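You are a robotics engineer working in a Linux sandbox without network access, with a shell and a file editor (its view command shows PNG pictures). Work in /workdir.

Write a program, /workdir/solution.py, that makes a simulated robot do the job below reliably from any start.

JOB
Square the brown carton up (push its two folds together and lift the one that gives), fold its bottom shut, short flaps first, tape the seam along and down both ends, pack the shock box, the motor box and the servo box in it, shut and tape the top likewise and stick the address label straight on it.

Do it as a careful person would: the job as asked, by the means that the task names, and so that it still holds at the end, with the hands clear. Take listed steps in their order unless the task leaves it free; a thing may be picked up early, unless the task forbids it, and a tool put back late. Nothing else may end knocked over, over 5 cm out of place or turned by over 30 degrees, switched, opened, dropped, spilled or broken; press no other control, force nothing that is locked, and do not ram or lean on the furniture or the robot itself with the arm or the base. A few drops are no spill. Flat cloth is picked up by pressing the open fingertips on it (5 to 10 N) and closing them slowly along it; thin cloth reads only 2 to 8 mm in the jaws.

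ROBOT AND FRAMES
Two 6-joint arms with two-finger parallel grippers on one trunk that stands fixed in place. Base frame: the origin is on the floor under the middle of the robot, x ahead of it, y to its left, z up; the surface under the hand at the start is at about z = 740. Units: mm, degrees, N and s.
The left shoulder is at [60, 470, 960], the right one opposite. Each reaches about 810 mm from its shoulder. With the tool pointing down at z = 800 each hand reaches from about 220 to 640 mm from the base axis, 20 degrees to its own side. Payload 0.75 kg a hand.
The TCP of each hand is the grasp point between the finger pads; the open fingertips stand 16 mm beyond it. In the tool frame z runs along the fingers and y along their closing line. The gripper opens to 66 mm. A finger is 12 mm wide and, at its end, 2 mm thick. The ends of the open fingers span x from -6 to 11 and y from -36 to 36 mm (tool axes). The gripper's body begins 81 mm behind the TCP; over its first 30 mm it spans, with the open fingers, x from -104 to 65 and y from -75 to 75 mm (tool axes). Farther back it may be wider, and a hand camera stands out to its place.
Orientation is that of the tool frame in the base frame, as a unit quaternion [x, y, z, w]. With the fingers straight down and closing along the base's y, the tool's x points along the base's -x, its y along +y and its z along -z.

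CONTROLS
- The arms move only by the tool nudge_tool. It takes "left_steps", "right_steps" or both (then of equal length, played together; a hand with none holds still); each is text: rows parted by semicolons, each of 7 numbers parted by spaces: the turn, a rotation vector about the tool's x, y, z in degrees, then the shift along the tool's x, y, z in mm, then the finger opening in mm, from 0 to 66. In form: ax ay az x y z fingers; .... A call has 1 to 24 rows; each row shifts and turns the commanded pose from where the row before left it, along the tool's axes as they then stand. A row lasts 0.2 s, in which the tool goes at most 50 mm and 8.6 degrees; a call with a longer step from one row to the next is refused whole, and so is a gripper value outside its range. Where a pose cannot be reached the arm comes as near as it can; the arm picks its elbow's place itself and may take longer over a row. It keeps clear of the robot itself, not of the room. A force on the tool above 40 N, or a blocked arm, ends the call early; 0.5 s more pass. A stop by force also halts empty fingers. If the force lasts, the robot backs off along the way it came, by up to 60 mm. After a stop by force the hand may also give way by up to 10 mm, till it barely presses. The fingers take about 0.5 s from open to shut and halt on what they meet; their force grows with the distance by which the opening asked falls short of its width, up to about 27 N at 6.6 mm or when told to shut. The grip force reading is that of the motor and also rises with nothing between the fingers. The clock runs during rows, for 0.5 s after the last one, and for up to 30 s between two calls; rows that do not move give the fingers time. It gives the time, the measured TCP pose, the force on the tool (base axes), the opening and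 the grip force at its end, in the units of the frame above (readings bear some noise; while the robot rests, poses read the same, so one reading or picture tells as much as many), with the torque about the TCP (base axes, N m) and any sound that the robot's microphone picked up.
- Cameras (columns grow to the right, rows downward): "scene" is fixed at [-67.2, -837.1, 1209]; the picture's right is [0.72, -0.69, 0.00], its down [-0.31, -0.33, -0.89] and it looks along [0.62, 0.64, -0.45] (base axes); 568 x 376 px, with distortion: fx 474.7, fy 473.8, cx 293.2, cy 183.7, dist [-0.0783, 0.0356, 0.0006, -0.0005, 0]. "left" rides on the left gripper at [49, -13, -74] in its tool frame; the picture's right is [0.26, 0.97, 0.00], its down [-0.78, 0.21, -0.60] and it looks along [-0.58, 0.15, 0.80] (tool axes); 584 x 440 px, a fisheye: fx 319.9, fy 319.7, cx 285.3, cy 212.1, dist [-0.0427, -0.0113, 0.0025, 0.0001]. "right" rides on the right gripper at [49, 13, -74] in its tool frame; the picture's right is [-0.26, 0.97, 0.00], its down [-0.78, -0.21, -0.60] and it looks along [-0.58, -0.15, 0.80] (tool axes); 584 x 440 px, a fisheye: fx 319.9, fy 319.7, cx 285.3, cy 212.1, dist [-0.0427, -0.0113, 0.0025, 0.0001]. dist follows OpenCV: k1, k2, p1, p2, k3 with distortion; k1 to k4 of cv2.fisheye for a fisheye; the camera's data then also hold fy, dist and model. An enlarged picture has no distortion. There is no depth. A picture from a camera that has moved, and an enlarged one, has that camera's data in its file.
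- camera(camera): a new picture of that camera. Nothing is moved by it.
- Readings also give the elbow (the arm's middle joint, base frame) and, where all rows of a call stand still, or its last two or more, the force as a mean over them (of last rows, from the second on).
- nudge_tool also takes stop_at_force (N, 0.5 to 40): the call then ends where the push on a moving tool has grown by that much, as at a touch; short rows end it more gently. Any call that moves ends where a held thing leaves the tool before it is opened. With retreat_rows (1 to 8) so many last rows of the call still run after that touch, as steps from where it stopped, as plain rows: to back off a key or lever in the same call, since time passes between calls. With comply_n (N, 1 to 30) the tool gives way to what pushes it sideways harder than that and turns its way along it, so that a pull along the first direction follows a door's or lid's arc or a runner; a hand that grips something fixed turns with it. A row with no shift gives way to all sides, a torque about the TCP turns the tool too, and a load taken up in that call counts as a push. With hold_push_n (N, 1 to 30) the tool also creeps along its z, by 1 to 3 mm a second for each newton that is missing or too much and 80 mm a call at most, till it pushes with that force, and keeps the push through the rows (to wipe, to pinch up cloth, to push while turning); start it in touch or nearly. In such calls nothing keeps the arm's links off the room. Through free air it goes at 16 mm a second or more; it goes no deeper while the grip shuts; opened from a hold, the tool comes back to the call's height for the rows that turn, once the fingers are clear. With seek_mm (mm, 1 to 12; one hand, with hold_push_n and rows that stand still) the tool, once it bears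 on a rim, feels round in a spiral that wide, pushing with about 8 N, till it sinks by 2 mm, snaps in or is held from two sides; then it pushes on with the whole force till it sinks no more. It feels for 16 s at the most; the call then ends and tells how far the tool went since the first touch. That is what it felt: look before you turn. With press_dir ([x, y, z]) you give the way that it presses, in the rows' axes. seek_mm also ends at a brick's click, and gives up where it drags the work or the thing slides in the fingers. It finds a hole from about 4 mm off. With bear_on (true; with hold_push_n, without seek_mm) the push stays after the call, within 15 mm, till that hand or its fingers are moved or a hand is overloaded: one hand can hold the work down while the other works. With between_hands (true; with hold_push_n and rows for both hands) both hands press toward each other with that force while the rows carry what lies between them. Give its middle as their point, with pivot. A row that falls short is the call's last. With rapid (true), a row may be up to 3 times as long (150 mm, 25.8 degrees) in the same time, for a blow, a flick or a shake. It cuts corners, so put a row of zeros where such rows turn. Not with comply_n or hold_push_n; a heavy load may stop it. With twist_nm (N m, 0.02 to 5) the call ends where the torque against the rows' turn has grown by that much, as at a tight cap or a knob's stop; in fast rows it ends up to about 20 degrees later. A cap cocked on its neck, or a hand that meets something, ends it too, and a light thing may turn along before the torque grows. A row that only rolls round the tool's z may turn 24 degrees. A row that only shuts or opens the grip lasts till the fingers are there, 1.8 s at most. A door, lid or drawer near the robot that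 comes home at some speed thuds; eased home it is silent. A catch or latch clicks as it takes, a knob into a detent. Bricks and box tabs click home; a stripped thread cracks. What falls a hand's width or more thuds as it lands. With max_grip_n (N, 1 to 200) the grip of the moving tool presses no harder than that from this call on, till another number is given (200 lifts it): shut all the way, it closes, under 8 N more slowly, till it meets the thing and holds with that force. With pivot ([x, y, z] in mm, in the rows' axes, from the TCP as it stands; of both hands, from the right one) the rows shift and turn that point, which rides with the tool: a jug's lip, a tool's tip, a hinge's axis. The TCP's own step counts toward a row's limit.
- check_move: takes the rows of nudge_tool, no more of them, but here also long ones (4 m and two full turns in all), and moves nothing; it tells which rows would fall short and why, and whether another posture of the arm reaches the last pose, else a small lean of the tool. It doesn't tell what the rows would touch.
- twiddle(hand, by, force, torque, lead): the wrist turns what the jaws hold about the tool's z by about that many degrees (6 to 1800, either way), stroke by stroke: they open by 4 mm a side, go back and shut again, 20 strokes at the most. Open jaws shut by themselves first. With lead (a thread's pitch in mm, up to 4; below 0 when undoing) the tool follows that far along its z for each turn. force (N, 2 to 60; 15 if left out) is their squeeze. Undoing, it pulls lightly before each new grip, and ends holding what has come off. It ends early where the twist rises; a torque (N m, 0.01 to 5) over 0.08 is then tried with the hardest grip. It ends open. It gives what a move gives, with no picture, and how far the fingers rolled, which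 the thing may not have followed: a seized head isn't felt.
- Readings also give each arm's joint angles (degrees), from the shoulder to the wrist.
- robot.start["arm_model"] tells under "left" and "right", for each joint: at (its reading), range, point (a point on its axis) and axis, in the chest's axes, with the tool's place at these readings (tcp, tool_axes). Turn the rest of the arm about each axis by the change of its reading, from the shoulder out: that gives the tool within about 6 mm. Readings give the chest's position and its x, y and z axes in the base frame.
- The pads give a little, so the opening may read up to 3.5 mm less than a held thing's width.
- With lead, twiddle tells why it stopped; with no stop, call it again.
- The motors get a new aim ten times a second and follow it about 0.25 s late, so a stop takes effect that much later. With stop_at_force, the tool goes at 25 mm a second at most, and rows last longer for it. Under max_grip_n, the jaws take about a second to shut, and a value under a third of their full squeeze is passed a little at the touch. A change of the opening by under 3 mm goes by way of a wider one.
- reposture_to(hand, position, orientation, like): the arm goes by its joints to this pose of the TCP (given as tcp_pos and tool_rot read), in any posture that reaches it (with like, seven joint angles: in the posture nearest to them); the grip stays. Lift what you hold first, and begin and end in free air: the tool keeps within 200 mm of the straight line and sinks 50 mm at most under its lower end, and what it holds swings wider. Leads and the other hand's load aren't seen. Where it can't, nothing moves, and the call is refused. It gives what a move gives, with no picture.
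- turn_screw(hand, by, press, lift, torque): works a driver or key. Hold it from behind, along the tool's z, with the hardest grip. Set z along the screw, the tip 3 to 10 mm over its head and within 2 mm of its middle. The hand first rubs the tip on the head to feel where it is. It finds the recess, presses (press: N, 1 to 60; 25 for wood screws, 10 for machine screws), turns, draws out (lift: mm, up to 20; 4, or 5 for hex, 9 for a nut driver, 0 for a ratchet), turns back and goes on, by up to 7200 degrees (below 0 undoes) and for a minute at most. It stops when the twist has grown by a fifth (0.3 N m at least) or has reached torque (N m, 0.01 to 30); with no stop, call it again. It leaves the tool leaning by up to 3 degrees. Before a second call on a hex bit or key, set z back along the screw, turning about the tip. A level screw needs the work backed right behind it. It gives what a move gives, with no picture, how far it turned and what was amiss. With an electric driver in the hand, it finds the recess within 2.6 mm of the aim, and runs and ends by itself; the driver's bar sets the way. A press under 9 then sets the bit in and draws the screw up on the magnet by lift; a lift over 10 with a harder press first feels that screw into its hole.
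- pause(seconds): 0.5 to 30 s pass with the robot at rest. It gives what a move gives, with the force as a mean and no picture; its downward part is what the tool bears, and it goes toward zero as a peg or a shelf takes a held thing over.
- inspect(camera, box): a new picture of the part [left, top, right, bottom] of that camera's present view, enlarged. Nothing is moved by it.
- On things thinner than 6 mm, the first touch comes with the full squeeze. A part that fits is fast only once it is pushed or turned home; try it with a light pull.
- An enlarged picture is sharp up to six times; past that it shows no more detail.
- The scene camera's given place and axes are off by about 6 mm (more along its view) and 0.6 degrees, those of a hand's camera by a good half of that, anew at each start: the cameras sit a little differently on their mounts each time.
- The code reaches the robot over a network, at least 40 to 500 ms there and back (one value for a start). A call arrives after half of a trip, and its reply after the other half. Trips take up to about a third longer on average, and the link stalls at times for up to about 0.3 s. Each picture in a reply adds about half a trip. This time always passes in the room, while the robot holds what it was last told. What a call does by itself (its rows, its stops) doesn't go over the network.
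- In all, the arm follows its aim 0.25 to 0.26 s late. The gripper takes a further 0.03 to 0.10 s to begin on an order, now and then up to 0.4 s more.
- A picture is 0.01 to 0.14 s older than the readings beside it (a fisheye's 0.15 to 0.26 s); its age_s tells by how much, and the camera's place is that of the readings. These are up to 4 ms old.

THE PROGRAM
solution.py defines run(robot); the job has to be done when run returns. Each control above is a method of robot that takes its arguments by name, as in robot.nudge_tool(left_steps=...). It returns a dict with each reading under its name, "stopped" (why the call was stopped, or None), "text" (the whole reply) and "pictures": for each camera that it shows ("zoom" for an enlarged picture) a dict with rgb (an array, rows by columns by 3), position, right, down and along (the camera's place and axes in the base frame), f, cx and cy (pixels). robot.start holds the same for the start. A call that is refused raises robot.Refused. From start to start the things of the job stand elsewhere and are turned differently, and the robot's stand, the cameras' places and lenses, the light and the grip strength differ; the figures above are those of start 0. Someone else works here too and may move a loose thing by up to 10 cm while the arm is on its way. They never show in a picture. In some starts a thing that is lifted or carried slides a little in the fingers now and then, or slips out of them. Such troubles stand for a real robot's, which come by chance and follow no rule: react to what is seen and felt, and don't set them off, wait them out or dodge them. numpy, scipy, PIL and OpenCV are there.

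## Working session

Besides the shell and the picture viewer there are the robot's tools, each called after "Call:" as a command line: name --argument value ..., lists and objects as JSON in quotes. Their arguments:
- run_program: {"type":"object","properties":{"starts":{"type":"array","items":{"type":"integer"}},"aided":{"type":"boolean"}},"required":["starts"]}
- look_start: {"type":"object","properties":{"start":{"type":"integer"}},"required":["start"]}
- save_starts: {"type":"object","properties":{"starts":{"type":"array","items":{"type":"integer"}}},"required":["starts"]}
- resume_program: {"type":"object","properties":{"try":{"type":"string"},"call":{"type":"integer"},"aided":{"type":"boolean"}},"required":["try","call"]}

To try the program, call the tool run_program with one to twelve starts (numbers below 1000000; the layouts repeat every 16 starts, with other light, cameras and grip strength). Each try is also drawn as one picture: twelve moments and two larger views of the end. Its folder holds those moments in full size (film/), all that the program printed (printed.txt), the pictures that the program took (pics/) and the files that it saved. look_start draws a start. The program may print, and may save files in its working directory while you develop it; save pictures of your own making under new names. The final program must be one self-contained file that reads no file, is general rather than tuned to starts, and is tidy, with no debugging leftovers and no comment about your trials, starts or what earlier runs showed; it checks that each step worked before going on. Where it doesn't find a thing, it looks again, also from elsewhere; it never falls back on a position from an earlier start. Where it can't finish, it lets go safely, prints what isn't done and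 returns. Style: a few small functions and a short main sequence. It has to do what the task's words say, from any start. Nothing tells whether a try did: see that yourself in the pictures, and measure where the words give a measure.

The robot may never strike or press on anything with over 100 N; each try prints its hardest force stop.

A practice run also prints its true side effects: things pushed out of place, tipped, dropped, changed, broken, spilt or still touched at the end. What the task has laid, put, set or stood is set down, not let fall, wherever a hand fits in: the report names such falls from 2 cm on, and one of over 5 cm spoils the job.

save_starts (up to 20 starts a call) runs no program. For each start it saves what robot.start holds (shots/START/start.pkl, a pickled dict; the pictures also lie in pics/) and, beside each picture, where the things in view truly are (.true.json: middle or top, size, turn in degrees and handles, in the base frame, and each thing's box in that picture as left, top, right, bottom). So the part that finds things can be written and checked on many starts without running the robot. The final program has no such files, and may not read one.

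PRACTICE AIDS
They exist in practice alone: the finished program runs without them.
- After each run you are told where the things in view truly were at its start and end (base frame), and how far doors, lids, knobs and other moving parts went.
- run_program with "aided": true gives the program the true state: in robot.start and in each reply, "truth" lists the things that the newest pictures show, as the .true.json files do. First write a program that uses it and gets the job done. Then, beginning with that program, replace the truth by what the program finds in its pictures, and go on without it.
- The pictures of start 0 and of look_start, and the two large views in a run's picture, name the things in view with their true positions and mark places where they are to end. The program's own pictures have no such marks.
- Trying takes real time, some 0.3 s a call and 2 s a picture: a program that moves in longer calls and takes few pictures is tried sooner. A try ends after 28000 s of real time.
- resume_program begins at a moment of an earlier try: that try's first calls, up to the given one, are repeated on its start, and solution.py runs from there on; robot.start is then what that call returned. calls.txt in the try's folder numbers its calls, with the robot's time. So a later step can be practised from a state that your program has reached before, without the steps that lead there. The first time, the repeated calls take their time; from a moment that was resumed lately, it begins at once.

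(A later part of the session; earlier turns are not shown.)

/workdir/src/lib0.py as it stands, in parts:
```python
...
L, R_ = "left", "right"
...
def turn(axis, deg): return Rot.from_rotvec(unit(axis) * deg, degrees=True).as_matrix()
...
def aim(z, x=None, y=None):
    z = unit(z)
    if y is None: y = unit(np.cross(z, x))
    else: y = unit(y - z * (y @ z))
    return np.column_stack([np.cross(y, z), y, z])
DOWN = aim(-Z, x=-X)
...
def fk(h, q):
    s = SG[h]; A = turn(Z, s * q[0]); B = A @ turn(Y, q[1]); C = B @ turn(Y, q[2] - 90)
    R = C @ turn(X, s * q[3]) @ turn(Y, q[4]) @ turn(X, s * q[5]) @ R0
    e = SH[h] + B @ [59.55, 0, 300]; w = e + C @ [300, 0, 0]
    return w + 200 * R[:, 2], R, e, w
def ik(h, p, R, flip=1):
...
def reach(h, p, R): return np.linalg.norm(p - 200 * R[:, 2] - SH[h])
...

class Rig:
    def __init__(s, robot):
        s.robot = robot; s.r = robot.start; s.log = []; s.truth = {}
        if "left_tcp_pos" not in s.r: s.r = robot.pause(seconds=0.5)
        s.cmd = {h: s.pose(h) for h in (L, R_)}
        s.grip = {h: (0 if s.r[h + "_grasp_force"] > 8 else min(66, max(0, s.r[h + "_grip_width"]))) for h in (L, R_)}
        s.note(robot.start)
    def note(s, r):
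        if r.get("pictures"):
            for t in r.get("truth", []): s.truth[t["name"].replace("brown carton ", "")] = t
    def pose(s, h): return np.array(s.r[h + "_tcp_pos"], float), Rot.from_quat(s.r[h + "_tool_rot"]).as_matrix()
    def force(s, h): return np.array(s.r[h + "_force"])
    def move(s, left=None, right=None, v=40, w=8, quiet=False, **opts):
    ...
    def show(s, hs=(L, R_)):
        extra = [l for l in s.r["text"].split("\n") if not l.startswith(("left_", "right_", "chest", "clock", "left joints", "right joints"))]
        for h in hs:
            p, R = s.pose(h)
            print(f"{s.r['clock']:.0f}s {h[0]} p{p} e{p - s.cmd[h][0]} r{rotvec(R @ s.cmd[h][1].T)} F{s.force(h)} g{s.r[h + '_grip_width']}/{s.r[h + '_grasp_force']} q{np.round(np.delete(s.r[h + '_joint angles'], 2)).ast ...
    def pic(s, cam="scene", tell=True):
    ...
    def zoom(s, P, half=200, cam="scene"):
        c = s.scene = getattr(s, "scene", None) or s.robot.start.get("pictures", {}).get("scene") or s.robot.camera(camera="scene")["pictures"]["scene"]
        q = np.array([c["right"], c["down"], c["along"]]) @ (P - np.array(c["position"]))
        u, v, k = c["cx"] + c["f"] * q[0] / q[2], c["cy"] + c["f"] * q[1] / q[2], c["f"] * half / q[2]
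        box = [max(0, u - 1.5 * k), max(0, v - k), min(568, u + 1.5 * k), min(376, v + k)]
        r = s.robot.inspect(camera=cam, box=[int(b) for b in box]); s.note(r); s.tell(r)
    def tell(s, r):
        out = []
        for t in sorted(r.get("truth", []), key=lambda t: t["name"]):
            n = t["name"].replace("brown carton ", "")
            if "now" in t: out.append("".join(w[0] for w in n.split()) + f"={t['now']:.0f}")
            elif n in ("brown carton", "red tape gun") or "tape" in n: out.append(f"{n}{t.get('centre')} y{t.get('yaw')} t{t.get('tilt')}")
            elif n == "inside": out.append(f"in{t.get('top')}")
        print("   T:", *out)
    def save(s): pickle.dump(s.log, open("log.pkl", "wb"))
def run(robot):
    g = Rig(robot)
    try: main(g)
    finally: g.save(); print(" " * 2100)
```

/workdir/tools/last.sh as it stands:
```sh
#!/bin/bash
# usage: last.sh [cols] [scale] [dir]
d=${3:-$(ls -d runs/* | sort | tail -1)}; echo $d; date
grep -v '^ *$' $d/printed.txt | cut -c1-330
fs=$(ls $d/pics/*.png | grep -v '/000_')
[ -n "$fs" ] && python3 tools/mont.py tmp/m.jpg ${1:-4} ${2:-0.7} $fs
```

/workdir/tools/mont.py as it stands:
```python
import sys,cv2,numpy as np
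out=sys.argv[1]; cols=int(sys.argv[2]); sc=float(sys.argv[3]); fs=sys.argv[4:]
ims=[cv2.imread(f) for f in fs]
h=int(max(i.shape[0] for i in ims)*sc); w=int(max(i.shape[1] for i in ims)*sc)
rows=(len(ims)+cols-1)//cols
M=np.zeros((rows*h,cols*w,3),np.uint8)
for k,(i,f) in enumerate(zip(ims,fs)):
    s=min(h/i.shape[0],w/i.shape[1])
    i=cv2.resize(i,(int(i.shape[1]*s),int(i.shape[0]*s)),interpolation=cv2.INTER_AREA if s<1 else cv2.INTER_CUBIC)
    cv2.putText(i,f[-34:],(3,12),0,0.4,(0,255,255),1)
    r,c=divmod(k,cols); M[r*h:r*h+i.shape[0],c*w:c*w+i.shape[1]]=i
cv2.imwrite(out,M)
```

View /workdir/tmp/m.jpg

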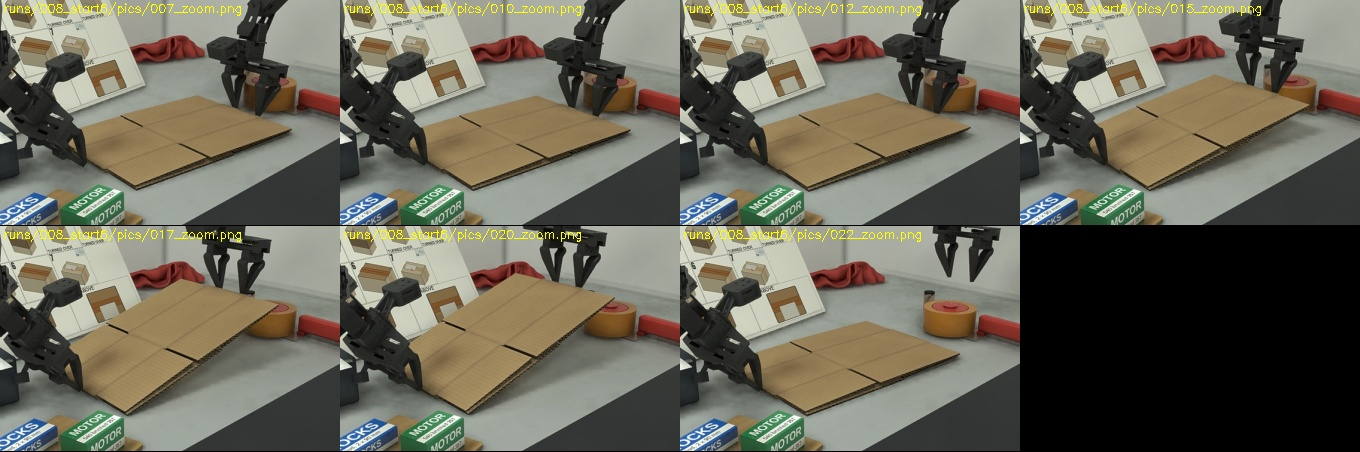

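```bash
cd /workdir; python3 - <<'E'
s=open('src/lib0.py').read()
s=s.replace('''"left joints", "right joints"))]''','''"left joints", "right joints", "stops so"))]''')
s=s.replace('''        print("   T:", *out)''','''        print("   T:", *[o for o in out if o not in getattr(s, "told", {}).values()])
        s.told = {**getattr(s, "told", {}), **{o[:3]: o for o in out}}''')
s=s.replace("""f"{n}{t.get('centre')} y{t.get('yaw')} t{t.get('tilt')}\"""","""f"{n.split()[-1]}{np.array(t.get('centre'), int)} y{t.get('yaw')} t{t.get('tilt')}\"""").replace("""f"in{t.get('top')}\"""","""f"in{np.array(t.get('top'), int)}\"""").replace("{t['now']:.0f}","{round(t['now'])}")
open('src/lib0.py','w').write(s)
E
cat > src/e1.py <<'E'
def main(g):
    T=g.truth
    c=np.array(T['brown carton']['centre']); c[2]=740
    u=-turn(Z,T['brown carton']['yaw'])@X; a=np.cross(u,Z)
    g.zoom(c+u*105-a*80,50); g.zoom(c-u*255-a*100,50)
    pl=c+u*(105+24)+Z*11; pr=c-u*(255+20)+Z*16
    RL=aim(-Z-0.7*u,x=-a); RR=aim(-Z+0.36*u,x=-u)
    g.move((g.cmd[L][0],RL,0),(pr+Z*150,RR,50))
    g.move((pl+Z*150,RL,0),(pr+Z*150,RR))
    g.move((pl+Z*25,),(pr+Z*25,))
    g.move((pl-Z*3,),(pr-Z*3,),v=8)
    for d in (12,24):
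        g.move((pl-u*d-Z*3,RL),(pr+u*d*2.5,RR),v=8)
        g.zoom(c-u*75+Z*50)
    p0=pr+u*60
    for d in ([10,10],[15,20],[20,30],[20,45]):
        g.move(right=(p0+u*d[0]+Z*d[1],),v=8)
        g.zoom(c-u*75+Z*50)
E
cat src/lib0.py src/e1.py > solution.py
```

```text
(no output)
```

Call:
run_program --starts '[6]' --aided true

```text
start 6: the program ran to its end; ended at 22 s after 18 calls; force stops 3, the hardest at 40 N; side effects: none; picture: runs/009_start6/film.png
truly, at the start (base frame, mm): brown carton middle [503.0, -113.0, 742.0], turned -97.0 degrees; shock box middle [409.0, 196.0, 758.0], turned -77.0 degrees; brown carton inside top [459.0, -108.0, 818.0], turned -97.0 degrees; motor box middle [344.0, 120.0, 767.0], turned -77.0 degrees; servo box middle [319.0, 233.0, 762.0], turned -77.0 degrees; address label middle [585.0, 154.0, 815.0], turned -96.0 degrees; spares board middle [370.0, 177.0, 743.0], turned -77.0 degrees; brown carton left bottom flap middle [423.0, -73.0, 748.0], turned to 0.0 degrees (shut 90.0, open 0.0); brown carton front bottom flap middle [415.0, -103.0, 742.0], turned to 0.0 degrees (shut 90.0, open 0.0); brown carton back bottom flap middle [398.0, -252.0, 751.0], turned to 0.0 degrees (shut 90.0, open 0.0); brown carton left wall middle [507.0, -83.0, 748.0], turned to 2.0 degrees (shut 90.0, open 0.0); label feeder middle [611.0, 151.0, 777.0], turned -96.0 degrees; brown carton right bottom flap middle [398.0, -282.0, 744.0], turned to -0.0 degrees (shut 90.0, open 0.0); brown carton back wall middle [486.0, -262.0, 751.0], turned to 178.0 degrees (shut 90.0, open 0.0); brown carton left top flap middle [591.0, -93.0, 748.0], turned to 0.0 degrees (shut 90.0, open 0.0); brown carton front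 top flap middle [592.0, -124.0, 742.0], turned to 0.0 degrees (shut 90.0, open 0.0)
truly, at the end (base frame, mm): brown carton middle [506.0, -56.0, 742.0], turned -96.0 degrees; shock box middle [409.0, 196.0, 758.0], turned -77.0 degrees; brown carton inside top [462.0, -51.0, 818.0], turned -96.0 degrees; motor box middle [344.0, 120.0, 767.0], turned -77.0 degrees; servo box middle [319.0, 233.0, 762.0], turned -77.0 degrees; address label middle [585.0, 153.0, 815.0], turned -96.0 degrees; brown carton left wall middle [510.0, -26.0, 748.0], turned to 2.0 degrees (shut 90.0, open 0.0); brown carton left top flap middle [594.0, -36.0, 748.0], turned to 0.0 degrees (shut 90.0, open 0.0); brown carton right wall middle [486.0, -235.0, 744.0], turned to 2.0 degrees (shut 90.0, open 0.0); brown carton front top flap middle [594.0, -66.0, 742.0], turned to 0.0 degrees (shut 90.0, open 0.0); brown carton back wall middle [489.0, -205.0, 751.0], turned to 178.0 degrees (shut 90.0, open 0.0); brown carton right bottom flap middle [402.0, -226.0, 744.0], turned to 0.1 degrees (shut 90.0, open 0.0); brown carton right top flap middle [571.0, -245.0, 744.0], turned to 0.0 degrees (shut 90.0, open 0.0); brown carton left bottom flap middle [425.0, -17.0, 748.0], turned to 0.0 degrees (shut 90.0, open 0.0); brown carton back bottom flap middle [401.0, -195.0, 751.0], turned to 0.0 degrees (shut 90.0, open 0.0); brown carton back top flap middle [578.0, -215.0, 751.0], turned to 0.0 degrees (shut 90.0, open 0.0)
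truly, parts that move: brown carton left bottom flap turns from 90 (shut) to 0 (open) degrees: 0 at the start, 0 to 0 on the way, 0 at the end; brown carton front bottom flap turns from 90 (shut) to 0 (open) degrees: 0 at the start, 0 to 0 on the way, 0 at the end; brown carton back bottom flap turns from 90 (shut) to 0 (open) degrees: 0 at the start, 0 to 0 on the way, 0 at the end; brown carton left wall turns from 90 (shut) to 0 (open) degrees: 2 at the start, 2 to 2 on the way, 2 at the end; brown carton right bottom flap turns from 90 (shut) to 0 (open) degrees: -0 at the start, -0 to 0.1 on the way, 0.1 at the end; brown carton back wall turns from 90 (shut) to 0 (open) degrees: 178 at the start, 178 to 178 on the way, 178 at the end; brown carton left top flap turns from 90 (shut) to 0 (open) degrees: 0 at the start, 0 to 0 on the way, 0 at the end; brown carton front top flap turns from 90 (shut) to 0 (open) degrees: 0 at the start, 0 to 0 on the way, 0 at the end
.6] g50.1/0.0 q[ 12  34 105  30  40 -92]
   T: carton[506 -57 743] y-97.0 t0 in[462 -53 819]
20s r p[ 472.8 -312.6  775.4] e[ -6.4  -6.1 -10.6] r[-0.5  1.3 -0.1] F[ 1.   0.8 -4. ] g50.1/0.0 q[ 13  32 104  29  41 -91]
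   T: carton[506 -56 742] y-96.0 t0 in[462 -51 818]
22s r p[ 473.6 -312.   790. ] e[ -5.6  -5.5 -11. ] r[-0.4  1.3 -0. ] F[ 0.2  0.6 -4.8] g50.1/0.1 q[ 13  30 104  28  43 -89]
   T:
```

```bash
cd /workdir; tools/last.sh 4 0.75
```

```text
runs/009_start6
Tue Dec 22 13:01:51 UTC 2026
   T: carton[ 503 -113  742] y-97.0 t0 bbf=0 bw=178 fbf=0 ftf=0 in[ 459 -108  818] lbf=0 ltf=0 lw=2 rbf=0
   T:
4s l p[372.1 187.9 969.4] e[ 0.4 -1.1 -3.9] r[ 0.4  0.6 -0.2] F[ 4.9 -3.2 -0.2] g0.0/25.9 q[ 27   7 106  38  60   3]
4s r p[ 466.1 -386.   905. ] e[-3.4 -0.  -1. ] r[ 0.8  0.3 -0.4] F[-5.  -0.4  0.5] g49.8/0.1 q[  2  15 104  23  61 -92]
6s l p[519.2  16.3 900.9] e[ 0.5  1.3 -0.1] r[0.  0.1 0.2] F[-8.   5.2  0. ] g0.0/26.2 q[36 56 36 32 72 23]
6s r p[ 466.6 -385.6  905.3] e[-2.9  0.4 -0.7] r[ 0.8  0.3 -0.5] F[-5.3 -1.1  0.1] g49.8/0.1 q[  2  15 103  23  61 -92]
8s l p[524.8  13.8 798.5] e[ 6.1 -1.2 22.5] r[-0.7 -0.1  1.6] F[-10.6   9.   18.8] g0.0/26.2 q[36 64 42 35 60 16]
8s r p[ 471.7 -383.6  784.8] e[2.2 2.4 3.8] r[ 1.  -0.2 -0.3] F[ 1.3 -1.2  1.9] g49.8/0.2 q[   2   29  108   31   43 -103]
9s l p[530.2  11.7 801.9] e[11.5 -3.3 53.9] r[-1.4  1.2  4.3] F[-8.3  5.   1. ] g0.0/0.1 q[35 64 40 36 60 19] stopped in row 4 (left hand): the force on the tool passed its limit at 40 N (the readings are from after the stop); the commanded pose is now the measured one
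9s r p[ 471.1 -380.8  766.6] e[ 1.6  5.2 13.6] r[ 1.1 -0.2  0.5] F[2.7 0.8 0.8] g50.3/1.2 q[   3   32  108   32   41 -106]
12s l p[538.1   6.2 801.9] e[20.8  3.1 53.9] r[-2.4 -0.3  5.3] F[ 8.5 -6.9  3.2] g0.0/0.1 q[36 66 37 36 59 20] stopped in row 8 (left hand): the force on the tool passed its limit at 40 N (the readings are from after the stop); the commanded pose is now the measured one
12s r p[ 472.3 -367.8  764.6] e[ -0.8 -11.6   8.6] r[ 0.4 -0.1 -0.5] F[ 1.9  0.7 -0.6] g49.9/0.0 q[   5   32  108   32   40 -102]
   T: carton[ 503 -104  743] y-96.0 t1 btf=0 in[ 459 -100  820] gun[ 435 -467  769] y-4.0 t0
15s l p[542.1   4.8 801.1] e[26.3 13.6 53.1] r[-1.8  0.5  7. ] F[-4.   2.8  1.4] g0.0/0.1 q[36 68 34 34 60 23] left hand out of reach, approached as far as the arm can: row 8 (row 8: joint 2 at its end (1 is at the shoulder); short by 8.0 mm and 1.0 degrees) stopped in row 8 (left hand): the force on the tool passed its limit at
15s r p[ 477.1 -337.7  762.1] e[  0.3 -11.3   6.1] r[ 0.2 -0.2 -0.7] F[1.1 0.4 3.3] g50.0/1.1 q[  9  34 105  31  39 -97]
   T: carton[504 -75 745] y-95.0 t2 in[459 -73 822]
16s r p[ 474.  -321.5  763.3] e[-4.  -5.  -2.7] r[-0.1  0.7 -0.1] F[-3.  -1.3  0.5] g50.1/0.1 q[ 11  34 105  31  39 -94]
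   T: carton[506 -59 744] y-96.0 t1 in[461 -56 821]
18s r p[ 472.7 -319.1  765.8] e[ -5.9  -7.6 -10.2] r[-0.5  1.3 -0.4] F[-0.8 -0.9 -4.6] g50.1/0.0 q[ 12  34 105  30  40 -92]
   T: carton[506 -57 743] y-97.0 t0 in[462 -53 819]
20s r p[ 472.8 -312.6  775.4] e[ -6.4  -6.1 -10.6] r[-0.5  1.3 -0.1] F[ 1.   0.8 -4. ] g50.1/0.0 q[ 13  32 104  29  41 -91]
   T: carton[506 -56 742] y-96.0 t0 in[462 -51 818]
22s r p[ 473.6 -312.   790. ] e[ -5.6  -5.5 -11. ] r[-0.4  1.3 -0. ] F[ 0.2  0.6 -4.8] g50.1/0.1 q[ 13  30 104  28  43 -89]
   T:
```

View /workdir/tmp/m.jpg

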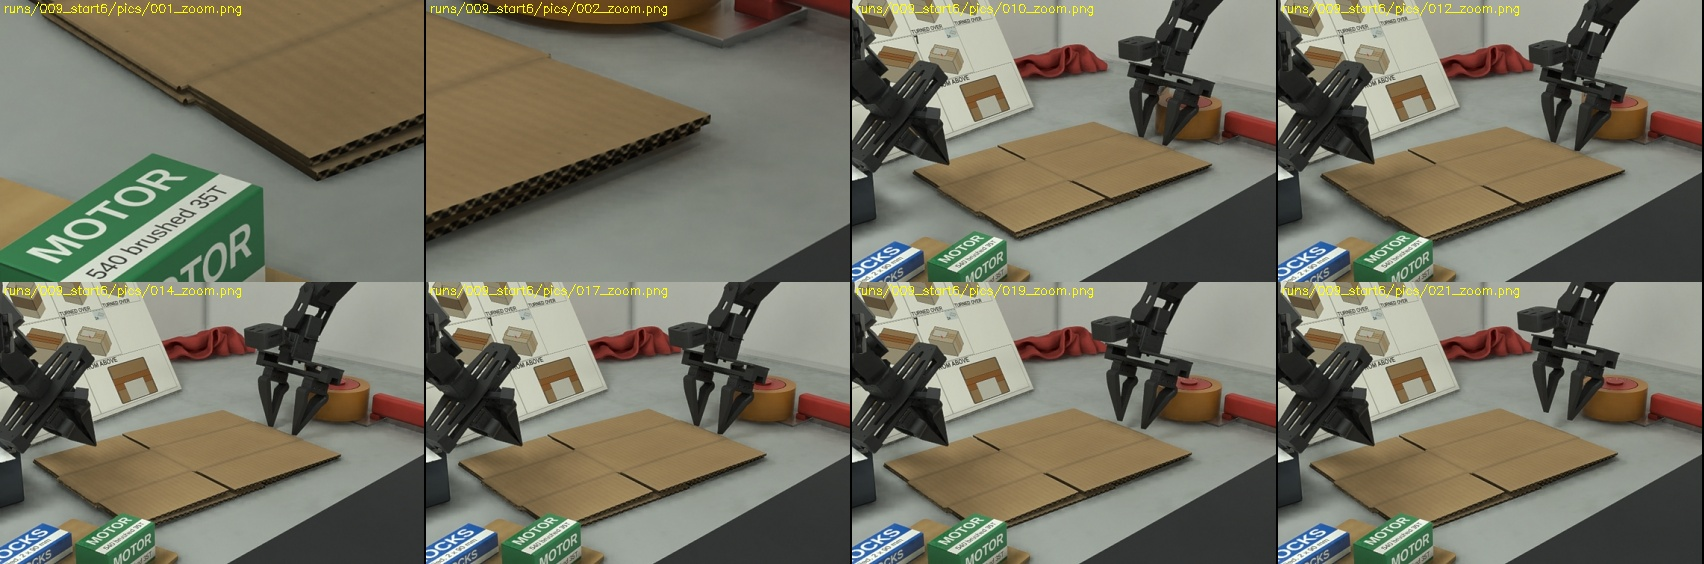

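```bash
cd /workdir; python3 - <<'E'
s=open('src/lib0.py').read()
s=s.replace('''
class Rig:''','''
def grid(lo, hi, step=14):
    ax = [np.linspace(a, b, max(2, int(np.ceil((b - a) / step)) + 1)) for a, b in zip(lo, hi)]
    return np.stack(np.meshgrid(*ax), -1).reshape(-1, 3)
BODY = {"rail": grid([-32, -75, -96], [20, 75, -72]), "cam": grid([20, -24, -90], [65, 24, -66]),
        "housing": grid([-104, -22, -132], [-62, 22, -92]), "neck": grid([-62, -15, -130], [-30, 15, -110]),
        "motor": grid([-32, -24, -150], [20, 24, -96]), "wrist": grid([-28, -28, -225], [28, 28, -150])}
def hand_points(h, p, R, g):
    parts = dict(BODY)
    f = []
    for d in np.linspace(0, 88, 10):
        k = min(d, 65) / 65
        for x in (-3 - 27 * k, 3, 9 + 23 * k):
            for y in (g / 2 + 5 * k, g / 2 + 2 + 24 * k): f += [[x, y, 16 - d], [x, -y, 16 - d]]
    parts["finger"] = np.array(f)
    parts = {k: v @ R.T + p for k, v in parts.items()}
    q = ik(h, p, R)
    if q is not None:
        _, _, e, w = fk(h, q)
        parts["forearm"] = grid([-25, -25, 0], [25, 25, 300], 25) @ aim(w - e, x=-Z + 1e-3 * X).T + e
    return parts
def box_dist(P, c, R, size):
    d = abs((P - c) @ R) - np.array(size) / 2
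    return (np.linalg.norm(np.maximum(d, 0), axis=1) + np.minimum(d.max(1), 0)).min()

class Rig:''')
open('src/lib0.py','w').write(s)
E
cat > tools/dry.py <<'E'
"""Kinematic dry run of solution.py: reports joint limits and near collisions with the loose things."""
import sys,json,pickle,io,contextlib; sys.path.insert(0,'.'); sys.path.insert(0,'src')
from lib0 import *
import solution
GUN={6:([435,-467,769],-4),15:([503,-643,769],1)}
LIM=np.array([[-175,175],[-104,70],[12,178],[-175,175],[-105,126],[-175,175]])
class Mock:
    class Refused(Exception): pass
    def __init__(s,n,log=None):
        s.start=pickle.load(open(f'shots/{n}/start.pkl','rb')); T={}
        for c in ['scene','right','left']:
            for t in json.load(open(f'shots/{n}/pics/000_{c}.true.json'))['things']: T[t['name']]=t
        if n in GUN: T['red tape gun']=dict(name='red tape gun',centre=GUN[n][0],yaw=GUN[n][1],size=[307,125,58],tilt=0)
        if log: s.start.update(log)
        s.T=T; s.start['truth']=list(T.values()); s.n=0; s.out=[]
        s.P={h:(np.array(s.start[h+'_tcp_pos']),Rot.from_quat(s.start[h+'_tool_rot']).as_matrix()) for h in (L,R_)}
        s.q={h:np.delete(s.start[h+'_joint angles'],2) for h in (L,R_)}; s.g={L:66,R_:66}
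    def reply(s):
        r=dict(s.start); r['text']=''; r['stopped']=None
        for h in (L,R_):
            r[h+'_tcp_pos']=list(s.P[h][0]); r[h+'_tool_rot']=list(Rot.from_matrix(s.P[h][1]).as_quat()); r[h+'_joint angles']=list(np.insert(s.q[h],2,0)); r[h+'_grip_width']=s.g[h]
        return r
    def nudge_tool(s,left_steps=None,right_steps=None,**o):
        s.n+=1; w={}
        rows={h:[[float(x) for x in r.split()] for r in t.split(';')] for h,t in ((L,left_steps),(R_,right_steps)) if t}
        for k in range(len(next(iter(rows.values())))):
            for h in rows:
                r=rows[h][k]; p,R=s.P[h]; p,R=s.P[h]=(p+R@r[3:6],R@Rot.from_rotvec(r[:3],degrees=True).as_matrix()); s.g[h]=r[6]
                qs=[ik(h,p,R,f) for f in (1,-1)]
                if qs[0] is None: w[h,'STRETCH']=round(reach(h,p,R)); continue
                q=min(qs,key=lambda q:abs(q-s.q[h]).max())
                if abs(q-s.q[h]).max()>30: w[h,'JUMP']=np.round(q)
                s.q[h]=q
                if (q<LIM[:,0]+2).any() or (q>LIM[:,1]-2).any(): w[h,'LIMIT']=np.round(q)
                other=np.vstack(list(hand_points(L if h==R_ else R_,*s.P[L if h==R_ else R_],s.g[L if h==R_ else R_]).values()))
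                for part,P in hand_points(h,p,R,r[6]).items():
                    ds={n:box_dist(P,t['centre'],turn(Z,t['yaw']),t['size']) for n,t in s.T.items() if n in('label feeder','address label','shock box','motor box','servo box','red tape gun')}
                    if part!='finger': ds['table']=P[:,2].min()-740
                    if np.linalg.norm(s.P[L][0]-s.P[R_][0])<400: ds['hand']=np.linalg.norm(P[:,None]-other,axis=2).min()-5
                    for n,d in ds.items():
                        if d<10: w[h,part,n]=min(round(d),w.get((h,part,n),99))
        if w: s.out.append(f'call {s.n} {w}')
        return s.reply()
    def __getattr__(s,k):
        def f(**kw):
            s.n+=1; r=s.reply(); r['pictures']=dict(r['pictures'],zoom=r['pictures']['scene']); return r
        return f
m=Mock(int(sys.argv[1])); solution.Rig.save=lambda s:None
with contextlib.redirect_stdout(io.StringIO() if len(sys.argv)<3 else sys.stdout): solution.run(m)
print('\n'.join(m.out) or 'clear')
E
sed -i 's/RL=aim(-Z-0.7\*u,x=-a)/RL=aim(-Z-0.7*u+0.1*a,x=a)/; /g.zoom(c+u\*105/d' src/e1.py; cat src/lib0.py src/e1.py > solution.py; python3 tools/dry.py 6;  python3 tools/dry.py 5; python3 tools/dry.py 4; python3 tools/dry.py 2
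```

```text
call 1 {('left', 'LIMIT'): array([ 28.,   4., 109.,  38.,  57., 175.]), ('left', 'JUMP'): array([  28.,    3.,  110., -142.,  -54.,    3.])}
call 3 {('left', 'rail', 'address label'): 2, ('left', 'rail', 'label feeder'): 3, ('right', 'finger', 'red tape gun'): -4}
call 4 {('left', 'rail', 'address label'): 2, ('left', 'rail', 'label feeder'): 3, ('right', 'finger', 'red tape gun'): -17, ('right', 'cam', 'red tape gun'): -5}
call 5 {('left', 'rail', 'label feeder'): 3, ('right', 'cam', 'red tape gun'): -4, ('right', 'finger', 'red tape gun'): -14}
call 7 {('left', 'rail', 'label feeder'): 3, ('right', 'cam', 'red tape gun'): -2, ('right', 'finger', 'red tape gun'): 7}
call 9 {('right', 'cam', 'red tape gun'): 3}
call 1 {('left', 'LIMIT'): array([ 45.,  19.,  78.,  31.,  70., 173.]), ('left', 'JUMP'): array([  45.,   18.,   80., -149.,  -66.,    0.])}
call 3 {('left', 'cam', 'address label'): 5}
call 4 {('left', 'cam', 'address label'): 1, ('left', 'rail', 'shock box'): -6}
call 5 {('left', 'rail', 'shock box'): -6, ('left', 'cam', 'address label'): 3}
call 7 {('left', 'rail', 'shock box'): -6, ('left', 'cam', 'address label'): 3}
call 4 {('left', 'rail', 'servo box'): -10}
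call 5 {('left', 'rail', 'servo box'): -7}
call 7 {('left', 'rail', 'servo box'): -2}
call 4 {('left', 'rail', 'servo box'): 7}
call 5 {('left', 'rail', 'servo box'): 9}
```

```bash
cd /workdir; cat > src/e1.py <<'E'
def main(g):
    T=g.truth
    c=np.array(T['brown carton']['centre']); c[2]=740
    u=-turn(Z,T['brown carton']['yaw'])@X; a=np.cross(u,Z)
    m=c-u*75+Z*26; R=aim(-Z,y=u)
    g.move(right=[(m+Z*50,R,66)]); g.move(right=(m-Z*6,),v=10)
    m2=np.array([410,-170,760.]); g.move(right=(m2,DOWN),v=10); g.move(right=(m2+Z*150,))
    g.zoom(c-u*75+Z*50)
    c=np.array(T['brown carton']['centre']); c[2]=740
    if c[0]>500: c=np.array([410,-95,740.])
    u=-turn(Z,T['brown carton']['yaw'])@X; a=np.cross(u,Z)
    pl=c+u*(105+24)+Z*11; pr=c-u*(255+20)+Z*16
    RL=aim(-Z-0.55*u,x=-a); RR=aim(-Z+0.36*u,x=-u)
    g.move((g.cmd[L][0],RL,0),(pr+Z*150,RR,50),quiet=1)
    g.move((pl+Z*150,RL,0),(pr+Z*150,RR),quiet=1)
    g.move((pl+Z*25,),(pr+Z*25,),quiet=1)
    g.move((pl-Z*3,),(pr-Z*3,),v=8)
    for d in (12,24):
        g.move((pl-u*d-Z*3,RL),(pr+u*d*2.5,RR),v=8)
        g.zoom(c-u*75+Z*50)
    p0=pr+u*60
    for d in ([10,10],[15,20],[20,30],[20,45]):
        g.move(right=(p0+u*d[0]+Z*d[1],),v=8)
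        g.zoom(c-u*75+Z*50)
E
cat src/lib0.py src/e1.py > solution.py; python3 tools/dry.py 6
```

```text
call 8 {('right', 'finger', 'red tape gun'): 1}
call 9 {('right', 'finger', 'red tape gun'): -13, ('right', 'cam', 'red tape gun'): -5, ('left', 'rail', 'shock box'): 5, ('left', 'cam', 'motor box'): 6}
call 10 {('left', 'rail', 'shock box'): 6, ('left', 'cam', 'motor box'): 6, ('right', 'cam', 'red tape gun'): -4, ('right', 'finger', 'red tape gun'): -6}
call 12 {('left', 'cam', 'motor box'): 10, ('right', 'cam', 'red tape gun'): -2}
```

Call:
run_program --starts '[6]' --aided true

```text
start 6: the program ran to its end; ended at 29 s after 21 calls; force stops 0; side effects: parcel is still touched; parcel right is still touched; picture: runs/010_start6/film.png
truly, at the start (base frame, mm): brown carton middle [503.0, -113.0, 742.0], turned -97.0 degrees; shock box middle [409.0, 196.0, 758.0], turned -77.0 degrees; brown carton inside top [459.0, -108.0, 818.0], turned -97.0 degrees; motor box middle [344.0, 120.0, 767.0], turned -77.0 degrees; servo box middle [319.0, 233.0, 762.0], turned -77.0 degrees; address label middle [585.0, 154.0, 815.0], turned -96.0 degrees; spares board middle [370.0, 177.0, 743.0], turned -77.0 degrees; brown carton left bottom flap middle [423.0, -73.0, 748.0], turned to 0.0 degrees (shut 90.0, open 0.0); brown carton front bottom flap middle [415.0, -103.0, 742.0], turned to 0.0 degrees (shut 90.0, open 0.0); brown carton back bottom flap middle [398.0, -252.0, 751.0], turned to 0.0 degrees (shut 90.0, open 0.0); brown carton left wall middle [507.0, -83.0, 748.0], turned to 2.0 degrees (shut 90.0, open 0.0); label feeder middle [611.0, 151.0, 777.0], turned -96.0 degrees; brown carton right bottom flap middle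 [398.0, -282.0, 744.0], turned to -0.0 degrees (shut 90.0, open 0.0); brown carton back wall middle [486.0, -262.0, 751.0], turned to 178.0 degrees (shut 90.0, open 0.0); brown carton left top flap middle [591.0, -93.0, 748.0], turned to 0.0 degrees (shut 90.0, open 0.0); brown carton front top flap middle [592.0, -124.0, 742.0], turned to 0.0 degrees (shut 90.0, open 0.0)
truly, at the end (base frame, mm): brown carton middle [447.0, -78.0, 752.0], turned -96.0 degrees; shock box middle [409.0, 196.0, 758.0], turned -77.0 degrees; brown carton inside top [404.0, -66.0, 829.0], turned -96.0 degrees; motor box middle [344.0, 120.0, 767.0], turned -77.0 degrees; servo box middle [319.0, 233.0, 762.0], turned -77.0 degrees; address label middle [585.0, 154.0, 815.0], turned -96.0 degrees; brown carton left wall middle [450.0, -47.0, 756.0], turned to 2.0 degrees (shut 90.0, open 0.0); brown carton right wall middle [428.0, -256.0, 771.0], turned to 2.0 degrees (shut 90.0, open 0.0); brown carton back wall middle [431.0, -225.0, 775.0], turned to 178.0 degrees (shut 90.0, open 0.0); brown carton right top flap middle [513.0, -265.0, 770.0], turned to -0.0 degrees (shut 90.0, open 0.0); brown carton left top flap middle [535.0, -56.0, 755.0], turned to -0.3 degrees (shut 90.0, open 0.0); brown carton left bottom flap middle [366.0, -38.0, 757.0], turned to 0.0 degrees (shut 90.0, open 0.0); brown carton right bottom flap middle [344.0, -247.0, 772.0], turned to -0.0 degrees (shut 90.0, open 0.0); red tape gun middle [434.0, -470.0, 769.0], turned -4.0 degrees; brown carton back top flap middle [520.0, -235.0, 774.0], turned to 0.0 degrees (shut 90.0, open 0.0); brown carton front top flap middle [535.0, -87.0, 751.0], turned to 0.7 degrees (shut 90.0, open 0.0)
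truly, parts that move: brown carton left bottom flap turns from 90 (shut) to 0 (open) degrees: 0 at the start, 0 to 0 on the way, 0 at the end; brown carton front bottom flap turns from 90 (shut) to 0 (open) degrees: 0 at the start, 0 to 0.1 on the way, 0 at the end; brown carton back bottom flap turns from 90 (shut) to 0 (open) degrees: 0 at the start, 0 to 0 on the way, 0 at the end; brown carton left wall turns from 90 (shut) to 0 (open) degrees: 2 at the start, 2 to 2 on the way, 2 at the end; brown carton right bottom flap turns from 90 (shut) to 0 (open) degrees: -0 at the start, -0 to -0 on the way, -0 at the end; brown carton back wall turns from 90 (shut) to 0 (open) degrees: 178 at the start, 178 to 178 on the way, 178 at the end; brown carton left top flap turns from 90 (shut) to 0 (open) degrees: 0 at the start, -0.3 to 0 on the way, -0.3 at the end; brown carton front top flap turns from 90 (shut) to 0 (open) degrees: 0 at the start, 0 to 0.7 on the way, 0.7 at the end
n[445 -80 744] y-96.0 t1 in[402 -74 822]
26s r p[ 426.8 -341.2  774.7] e[  8.2 -46.2 -11.3] r[-0.9  1.  -4.7] F[ -2.  -21.8  -3.6] g49.7/0.0 q[ 10  26 116  31  37 -99]
   T: carton[446 -79 747] y-96.0 t3 in[403 -71 824]
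28s r p[ 427.7 -339.1  791.2] e[  9.1 -44.1  -9.8] r[-0.8  0.9 -4.8] F[ -2.2 -20.7  -2.8] g49.7/0.1 q[ 10  24 116  30  39 -97]
   T: carton[447 -78 752] y-96.0 t5 in[404 -66 829]
```

```bash
cd /workdir; tools/last.sh 4 0.6
```

```text
runs/010_start6
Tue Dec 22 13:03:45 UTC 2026
2s r p[ 492.4 -189.   819. ] e[-1.5 -1.6  3. ] r[-0.1  0.4 -0.5] F[-5.6 -3.6  1. ] g66.1/0.1 q[33 42 73  0 66 40]
4s r p[ 496.7 -185.5  768.5] e[2.8 1.9 8.5] r[ 0.5 -0.5 -0.5] F[ 0.6 -0.4  7.7] g66.1/0.0 q[33 47 73  0 59 40]
7s r p[ 425.5 -172.8  768.8] e[15.5 -2.8  8.8] r[ 0.9 -1.  -0.5] F[8.5 3.3 9.3] g66.1/0.1 q[39 39 90  0 50 39]
8s r p[ 406.7 -171.1  898.9] e[ -3.3  -1.1 -11.1] r[-0.5  1.3  0.2] F[ 2.2  1.6 -3.7] g66.1/0.1 q[41 25 86  0 70 40]
   T: carton[ 422 -100  742] y-91.0 t0 bbf=0 btf=0 bw=178 fbf=0 ftf=0 in[377 -99 818] lbf=0 ltf=0 lw=2 rbf=0
17s l p[424.   29.1 752.9] e[-0.3  0.1  4.9] r[-0.1  0.3 -0.1] F[-3.1  3.8  4.9] g0.0/25.8 q[43 49 79 36 38 16]
17s r p[ 418.4 -367.5  758.7] e[1.2 7.5 5.7] r[ 1.1 -0.8  1.1] F[-2.5  1.   9. ] g49.8/0.2 q[   5   28  119   37   36 -116]
19s l p[430.1  21.3 752.6] e[6.1 4.3 4.6] r[-0.2  0.1  0.6] F[-6.3  6.7  5.7] g0.0/26.1 q[44 50 76 35 38 18]
19s r p[ 421.  -359.2  759.2] e[  3.3 -14.2   3.2] r[ 0.7  0.2 -2.8] F[-1.3 -5.2  1.9] g50.0/0.0 q[   7   28  118   36   35 -110]
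   T: carton[424 -92 742] y-92.0 t0 in[380 -90 818] gun[ 434 -470  769] y-4.0 t0
21s l p[449.9  26.6 752.6] e[26.1 21.6  4.6] r[ 0.2 -0.8  2.1] F[-4.1 16.   8.5] g0.0/25.3 q[42 52 73 33 39 20]
21s r p[ 427.2 -349.7  758.9] e[  9.  -34.7   2.9] r[ 0.1 -0.3 -3.7] F[ -3.9 -17.    5.3] g49.3/0.1 q[   8   29  117   36   34 -107]
   T: carton[441 -86 742] y-95.0 t0 in[397 -82 819]
23s r p[ 426.7 -344.2  759.4] e[  8.3 -39.2  -6.6] r[-0.5  0.2 -4.6] F[ -4.  -19.3  -2.8] g49.3/0.0 q[  10   29  117   34   35 -103]
   T: carton[445 -81 743] y-96.0 t1 ftf=1 in[402 -76 820]
24s r p[ 426.1 -342.9  765.1] e[  7.6 -42.9 -10.9] r[-0.9  1.  -4.7] F[ -1.9 -19.7  -4. ] g49.7/0.0 q[  10   28  116   33   36 -101]
   T: carton[445 -80 744] y-96.0 t1 in[402 -74 822]
26s r p[ 426.8 -341.2  774.7] e[  8.2 -46.2 -11.3] r[-0.9  1.  -4.7] F[ -2.  -21.8  -3.6] g49.7/0.0 q[ 10  26 116  31  37 -99]
   T: carton[446 -79 747] y-96.0 t3 in[403 -71 824]
28s r p[ 427.7 -339.1  791.2] e[  9.1 -44.1  -9.8] r[-0.8  0.9 -4.8] F[ -2.2 -20.7  -2.8] g49.7/0.1 q[ 10  24 116  30  39 -97]
   T: carton[447 -78 752] y-96.0 t5 in[404 -66 829]
```

View /workdir/tmp/m.jpg

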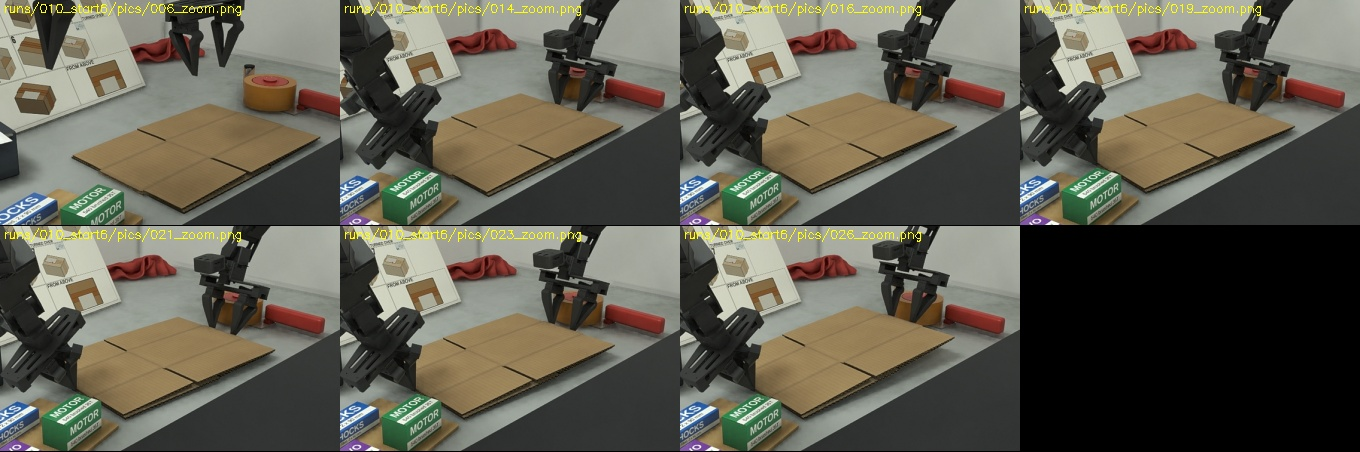

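```bash
cd /workdir; sed -n 8,14p runs/010_start6/calls.txt; cat > src/e1.py <<'E'
def main(g):
    T=g.truth
    P=np.array([430,-170,770.])
    for f,dl,dr in ((20,0,3),(30,0,3),(30,0,25),(30,25,-15),(30,30,0)):
        g.move((g.cmd[L][0]+Z*dl,),(g.cmd[R_][0]+Z*dr,),v=max(dl,dr)/15,hold_push_n=f,between_hands=True)
        g.zoom(P)
    g.zoom(g.pose(L)[0],40);g.zoom(g.pose(R_)[0],60)
E
cat src/lib0.py src/e1.py > solution.py
```

```text
8 15.8 s nudge_tool
9 17.4 s nudge_tool
10 19.1 s nudge_tool
11 19.4 s inspect
12 21.2 s nudge_tool
13 21.5 s inspect
14 22.9 s nudge_tool
```

Call:
resume_program --try "runs/010_start6" --call 10 --aided true

```text
start 6: the program ran to its end; ended at 36 s after 13 calls; force stops 0; side effects: parcel is still touched; parcel right is still touched; parcel left is still touched; parcel label feed is still touched; parcel label is still touched; parcel back is still touched; picture: runs/011_start6/film.png
truly, at the start (base frame, mm): brown carton middle [503.0, -113.0, 742.0], turned -97.0 degrees; shock box middle [409.0, 196.0, 758.0], turned -77.0 degrees; brown carton inside top [459.0, -108.0, 818.0], turned -97.0 degrees; motor box middle [344.0, 120.0, 767.0], turned -77.0 degrees; servo box middle [319.0, 233.0, 762.0], turned -77.0 degrees; address label middle [585.0, 154.0, 815.0], turned -96.0 degrees; spares board middle [370.0, 177.0, 743.0], turned -77.0 degrees; brown carton left bottom flap middle [423.0, -73.0, 748.0], turned to 0.0 degrees (shut 90.0, open 0.0); brown carton front bottom flap middle [415.0, -103.0, 742.0], turned to 0.0 degrees (shut 90.0, open 0.0); brown carton back bottom flap middle [398.0, -252.0, 751.0], turned to 0.0 degrees (shut 90.0, open 0.0); brown carton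 left wall middle [507.0, -83.0, 748.0], turned to 2.0 degrees (shut 90.0, open 0.0); label feeder middle [611.0, 151.0, 777.0], turned -96.0 degrees; brown carton right bottom flap middle [398.0, -282.0, 744.0], turned to -0.0 degrees (shut 90.0, open 0.0); brown carton back wall middle [486.0, -262.0, 751.0], turned to 178.0 degrees (shut 90.0, open 0.0); brown carton left top flap middle [591.0, -93.0, 748.0], turned to 0.0 degrees (shut 90.0, open 0.0); brown carton front top flap middle [592.0, -124.0, 742.0], turned to 0.0 degrees (shut 90.0, open 0.0)
truly, at the end (base frame, mm): brown carton middle [523.0, -85.0, 745.0], turned -105.0 degrees; shock box middle [409.0, 196.0, 758.0], turned -77.0 degrees; brown carton inside top [481.0, -75.0, 823.0], turned -105.0 degrees; motor box middle [344.0, 120.0, 767.0], turned -77.0 degrees; servo box middle [319.0, 233.0, 762.0], turned -77.0 degrees; address label middle [589.0, 153.0, 824.0], turned -95.0 degrees; brown carton right wall middle [477.0, -260.0, 746.0], turned to 2.0 degrees (shut 90.0, open 0.0); brown carton left wall middle [530.0, -56.0, 752.0], turned to 2.0 degrees (shut 90.0, open 0.0); brown carton right top flap middle [559.0, -281.0, 744.0], turned to 0.4 degrees (shut 90.0, open 0.0); brown carton back wall middle [485.0, -231.0, 753.0], turned to 178.0 degrees (shut 90.0, open 0.0); brown carton left top flap middle [613.0, -78.0, 750.0], turned to -0.0 degrees (shut 90.0, open 0.0); brown carton left bottom flap middle [448.0, -35.0, 754.0], turned to 0.0 degrees (shut 90.0, open 0.0); brown carton right bottom flap middle [395.0, -238.0, 748.0], turned to -0.0 degrees (shut 90.0, open 0.0); red tape gun middle [434.0, -470.0, 769.0], turned -4.0 degrees; brown carton back top flap middle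 [571.0, -253.0, 751.0], turned to 0.0 degrees (shut 90.0, open 0.0); label feeder middle [614.0, 150.0, 777.0], turned -95.0 degrees
truly, parts that move: brown carton left bottom flap turns from 90 (shut) to 0 (open) degrees: 0 at the start, 0 to 0 on the way, 0 at the end; brown carton front bottom flap turns from 90 (shut) to 0 (open) degrees: 0 at the start, 0 to 0.1 on the way, 0.1 at the end; brown carton back bottom flap turns from 90 (shut) to 0 (open) degrees: 0 at the start, 0 to 0 on the way, 0 at the end; brown carton left wall turns from 90 (shut) to 0 (open) degrees: 2 at the start, 2 to 2.1 on the way, 2 at the end; brown carton right bottom flap turns from 90 (shut) to 0 (open) degrees: -0 at the start, -0 to -0 on the way, -0 at the end; brown carton back wall turns from 90 (shut) to 0 (open) degrees: 178 at the start, 177.9 to 178 on the way, 178 at the end; brown carton left top flap turns from 90 (shut) to 0 (open) degrees: 0 at the start, 0 to 0 on the way, -0 at the end; brown carton front top flap turns from 90 (shut) to 0 (open) degrees: 0 at the start, 0 to 0.5 on the way, 0.5 at the end
2 -0.1  0.3] F[-4.  12.1  5.1] g0.0/25.8 q[38 71 30 15 59 48] left hand out of reach, approached as far as the arm can: row 1 (row 1: joint 2 at its end (1 is at the shoulder); short by 0.0 mm and 0.0 degrees)
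34s r p[ 466.7 -342.9  759. ] e[ 1.7  0.1 -0.3] r[-0.1  0.1 -0.2] F[-18.4 -23.9  10.1] g49.1/0.0 q[ 10  32 108  26  36 -85]
   T: carton[523 -85 745] y-105.0 t1 in[481 -75 823]
   T:
   T:
```

```bash
cd /workdir; tools/last.sh 4 0.6
```

```text
runs/011_start6
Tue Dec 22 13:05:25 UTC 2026
23s l p[466.3  22.3 752.8] e[36.4  1.2  0.1] r[ 0.8 -1.2  2.8] F[-7.7 24.  13.3] g0.0/26.0 q[42 54 68 30 41 24]
23s r p[ 427.  -352.4  758.9] e[ 5.9  6.7 -3.1] r[-0.8  0.1 -2.4] F[ -8.1 -21.5   6.4] g49.6/0.0 q[   8   28  117   35   35 -105]
   T: carton[448 -89 743] y-96.0 t0 bbf=0 btf=0 bw=178 fbf=0 ftf=0 in[404 -84 820] lbf=0 ltf=0 lw=2 rbf=0 gun[ 434 -470  769] y-4.0 t0
26s l p[479.   22.2 753. ] e[12.7 -0.1  0.2] r[ 0.5 -0.2  1. ] F[-1.9  2.   1.4] g0.0/25.4 q[41 56 64 28 43 26] stopped in row 5 (right hand): the arm was blocked (hand on something outside); the commanded pose is now the measured one
26s r p[ 431.2 -352.4  759.3] e[ 4.2  0.  -2.6] r[-0.2 -0.2 -0.9] F[-0.8 -1.5  2.2] g49.6/0.1 q[   8   29  117   35   34 -104]
   T: carton[458 -89 742] y-98.0 t0 in[414 -83 818]
30s l p[539.8  23.2 755.6] e[60.8  1.   2.6] r[ 1.5 -1.3  6.4] F[ 9.9 -6.5  1.4] g0.0/25.6 q[38 65 43 20 51 38] stopped in row 14 (left hand): the arm was blocked; the commanded pose is now the measured one
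30s r p[ 451.9 -343.   771.4] e[ 20.7   9.4 -12.9] r[-1.4  0.8 -6.3] F[1.2 0.7 0.7] g50.0/0.0 q[ 10  29 112  29  36 -90]
   T: carton[506 -85 745] y-104.0 t2 in[463 -72 822]
33s l p[556.2  21.9 760.8] e[ 16.4  -1.3 -19.8] r[1.6 1.3 5.5] F[-16.   19.1   0.6] g0.0/25.4 q[38 71 30 15 59 47] left hand out of reach, approached as far as the arm can: row 8 (row 8: joint 2 at its end (1 is at the shoulder); short by 2.0 mm and 0.0 degrees)
33s r p[ 465.  -343.   759.3] e[13.1  0.   2.9] r[-1.7  0.3 -1.1] F[-17.1 -21.7   8.7] g49.7/0.0 q[ 10  32 109  26  36 -86]
   T: carton[521 -86 745] y-105.0 t1 in[479 -76 823]
34s l p[557.7  22.3 760.7] e[  1.5   0.4 -30.1] r[ 0.2 -0.1  0.3] F[-4.  12.1  5.1] g0.0/25.8 q[38 71 30 15 59 48] left hand out of reach, approached as far as the arm can: row 1 (row 1: joint 2 at its end (1 is at the shoulder); short by 0.0 mm and 0.0 degrees)
34s r p[ 466.7 -342.9  759. ] e[ 1.7  0.1 -0.3] r[-0.1  0.1 -0.2] F[-18.4 -23.9  10.1] g49.1/0.0 q[ 10  32 108  26  36 -85]
   T: carton[523 -85 745] y-105.0 t1 in[481 -75 823]
   T:
   T:
```

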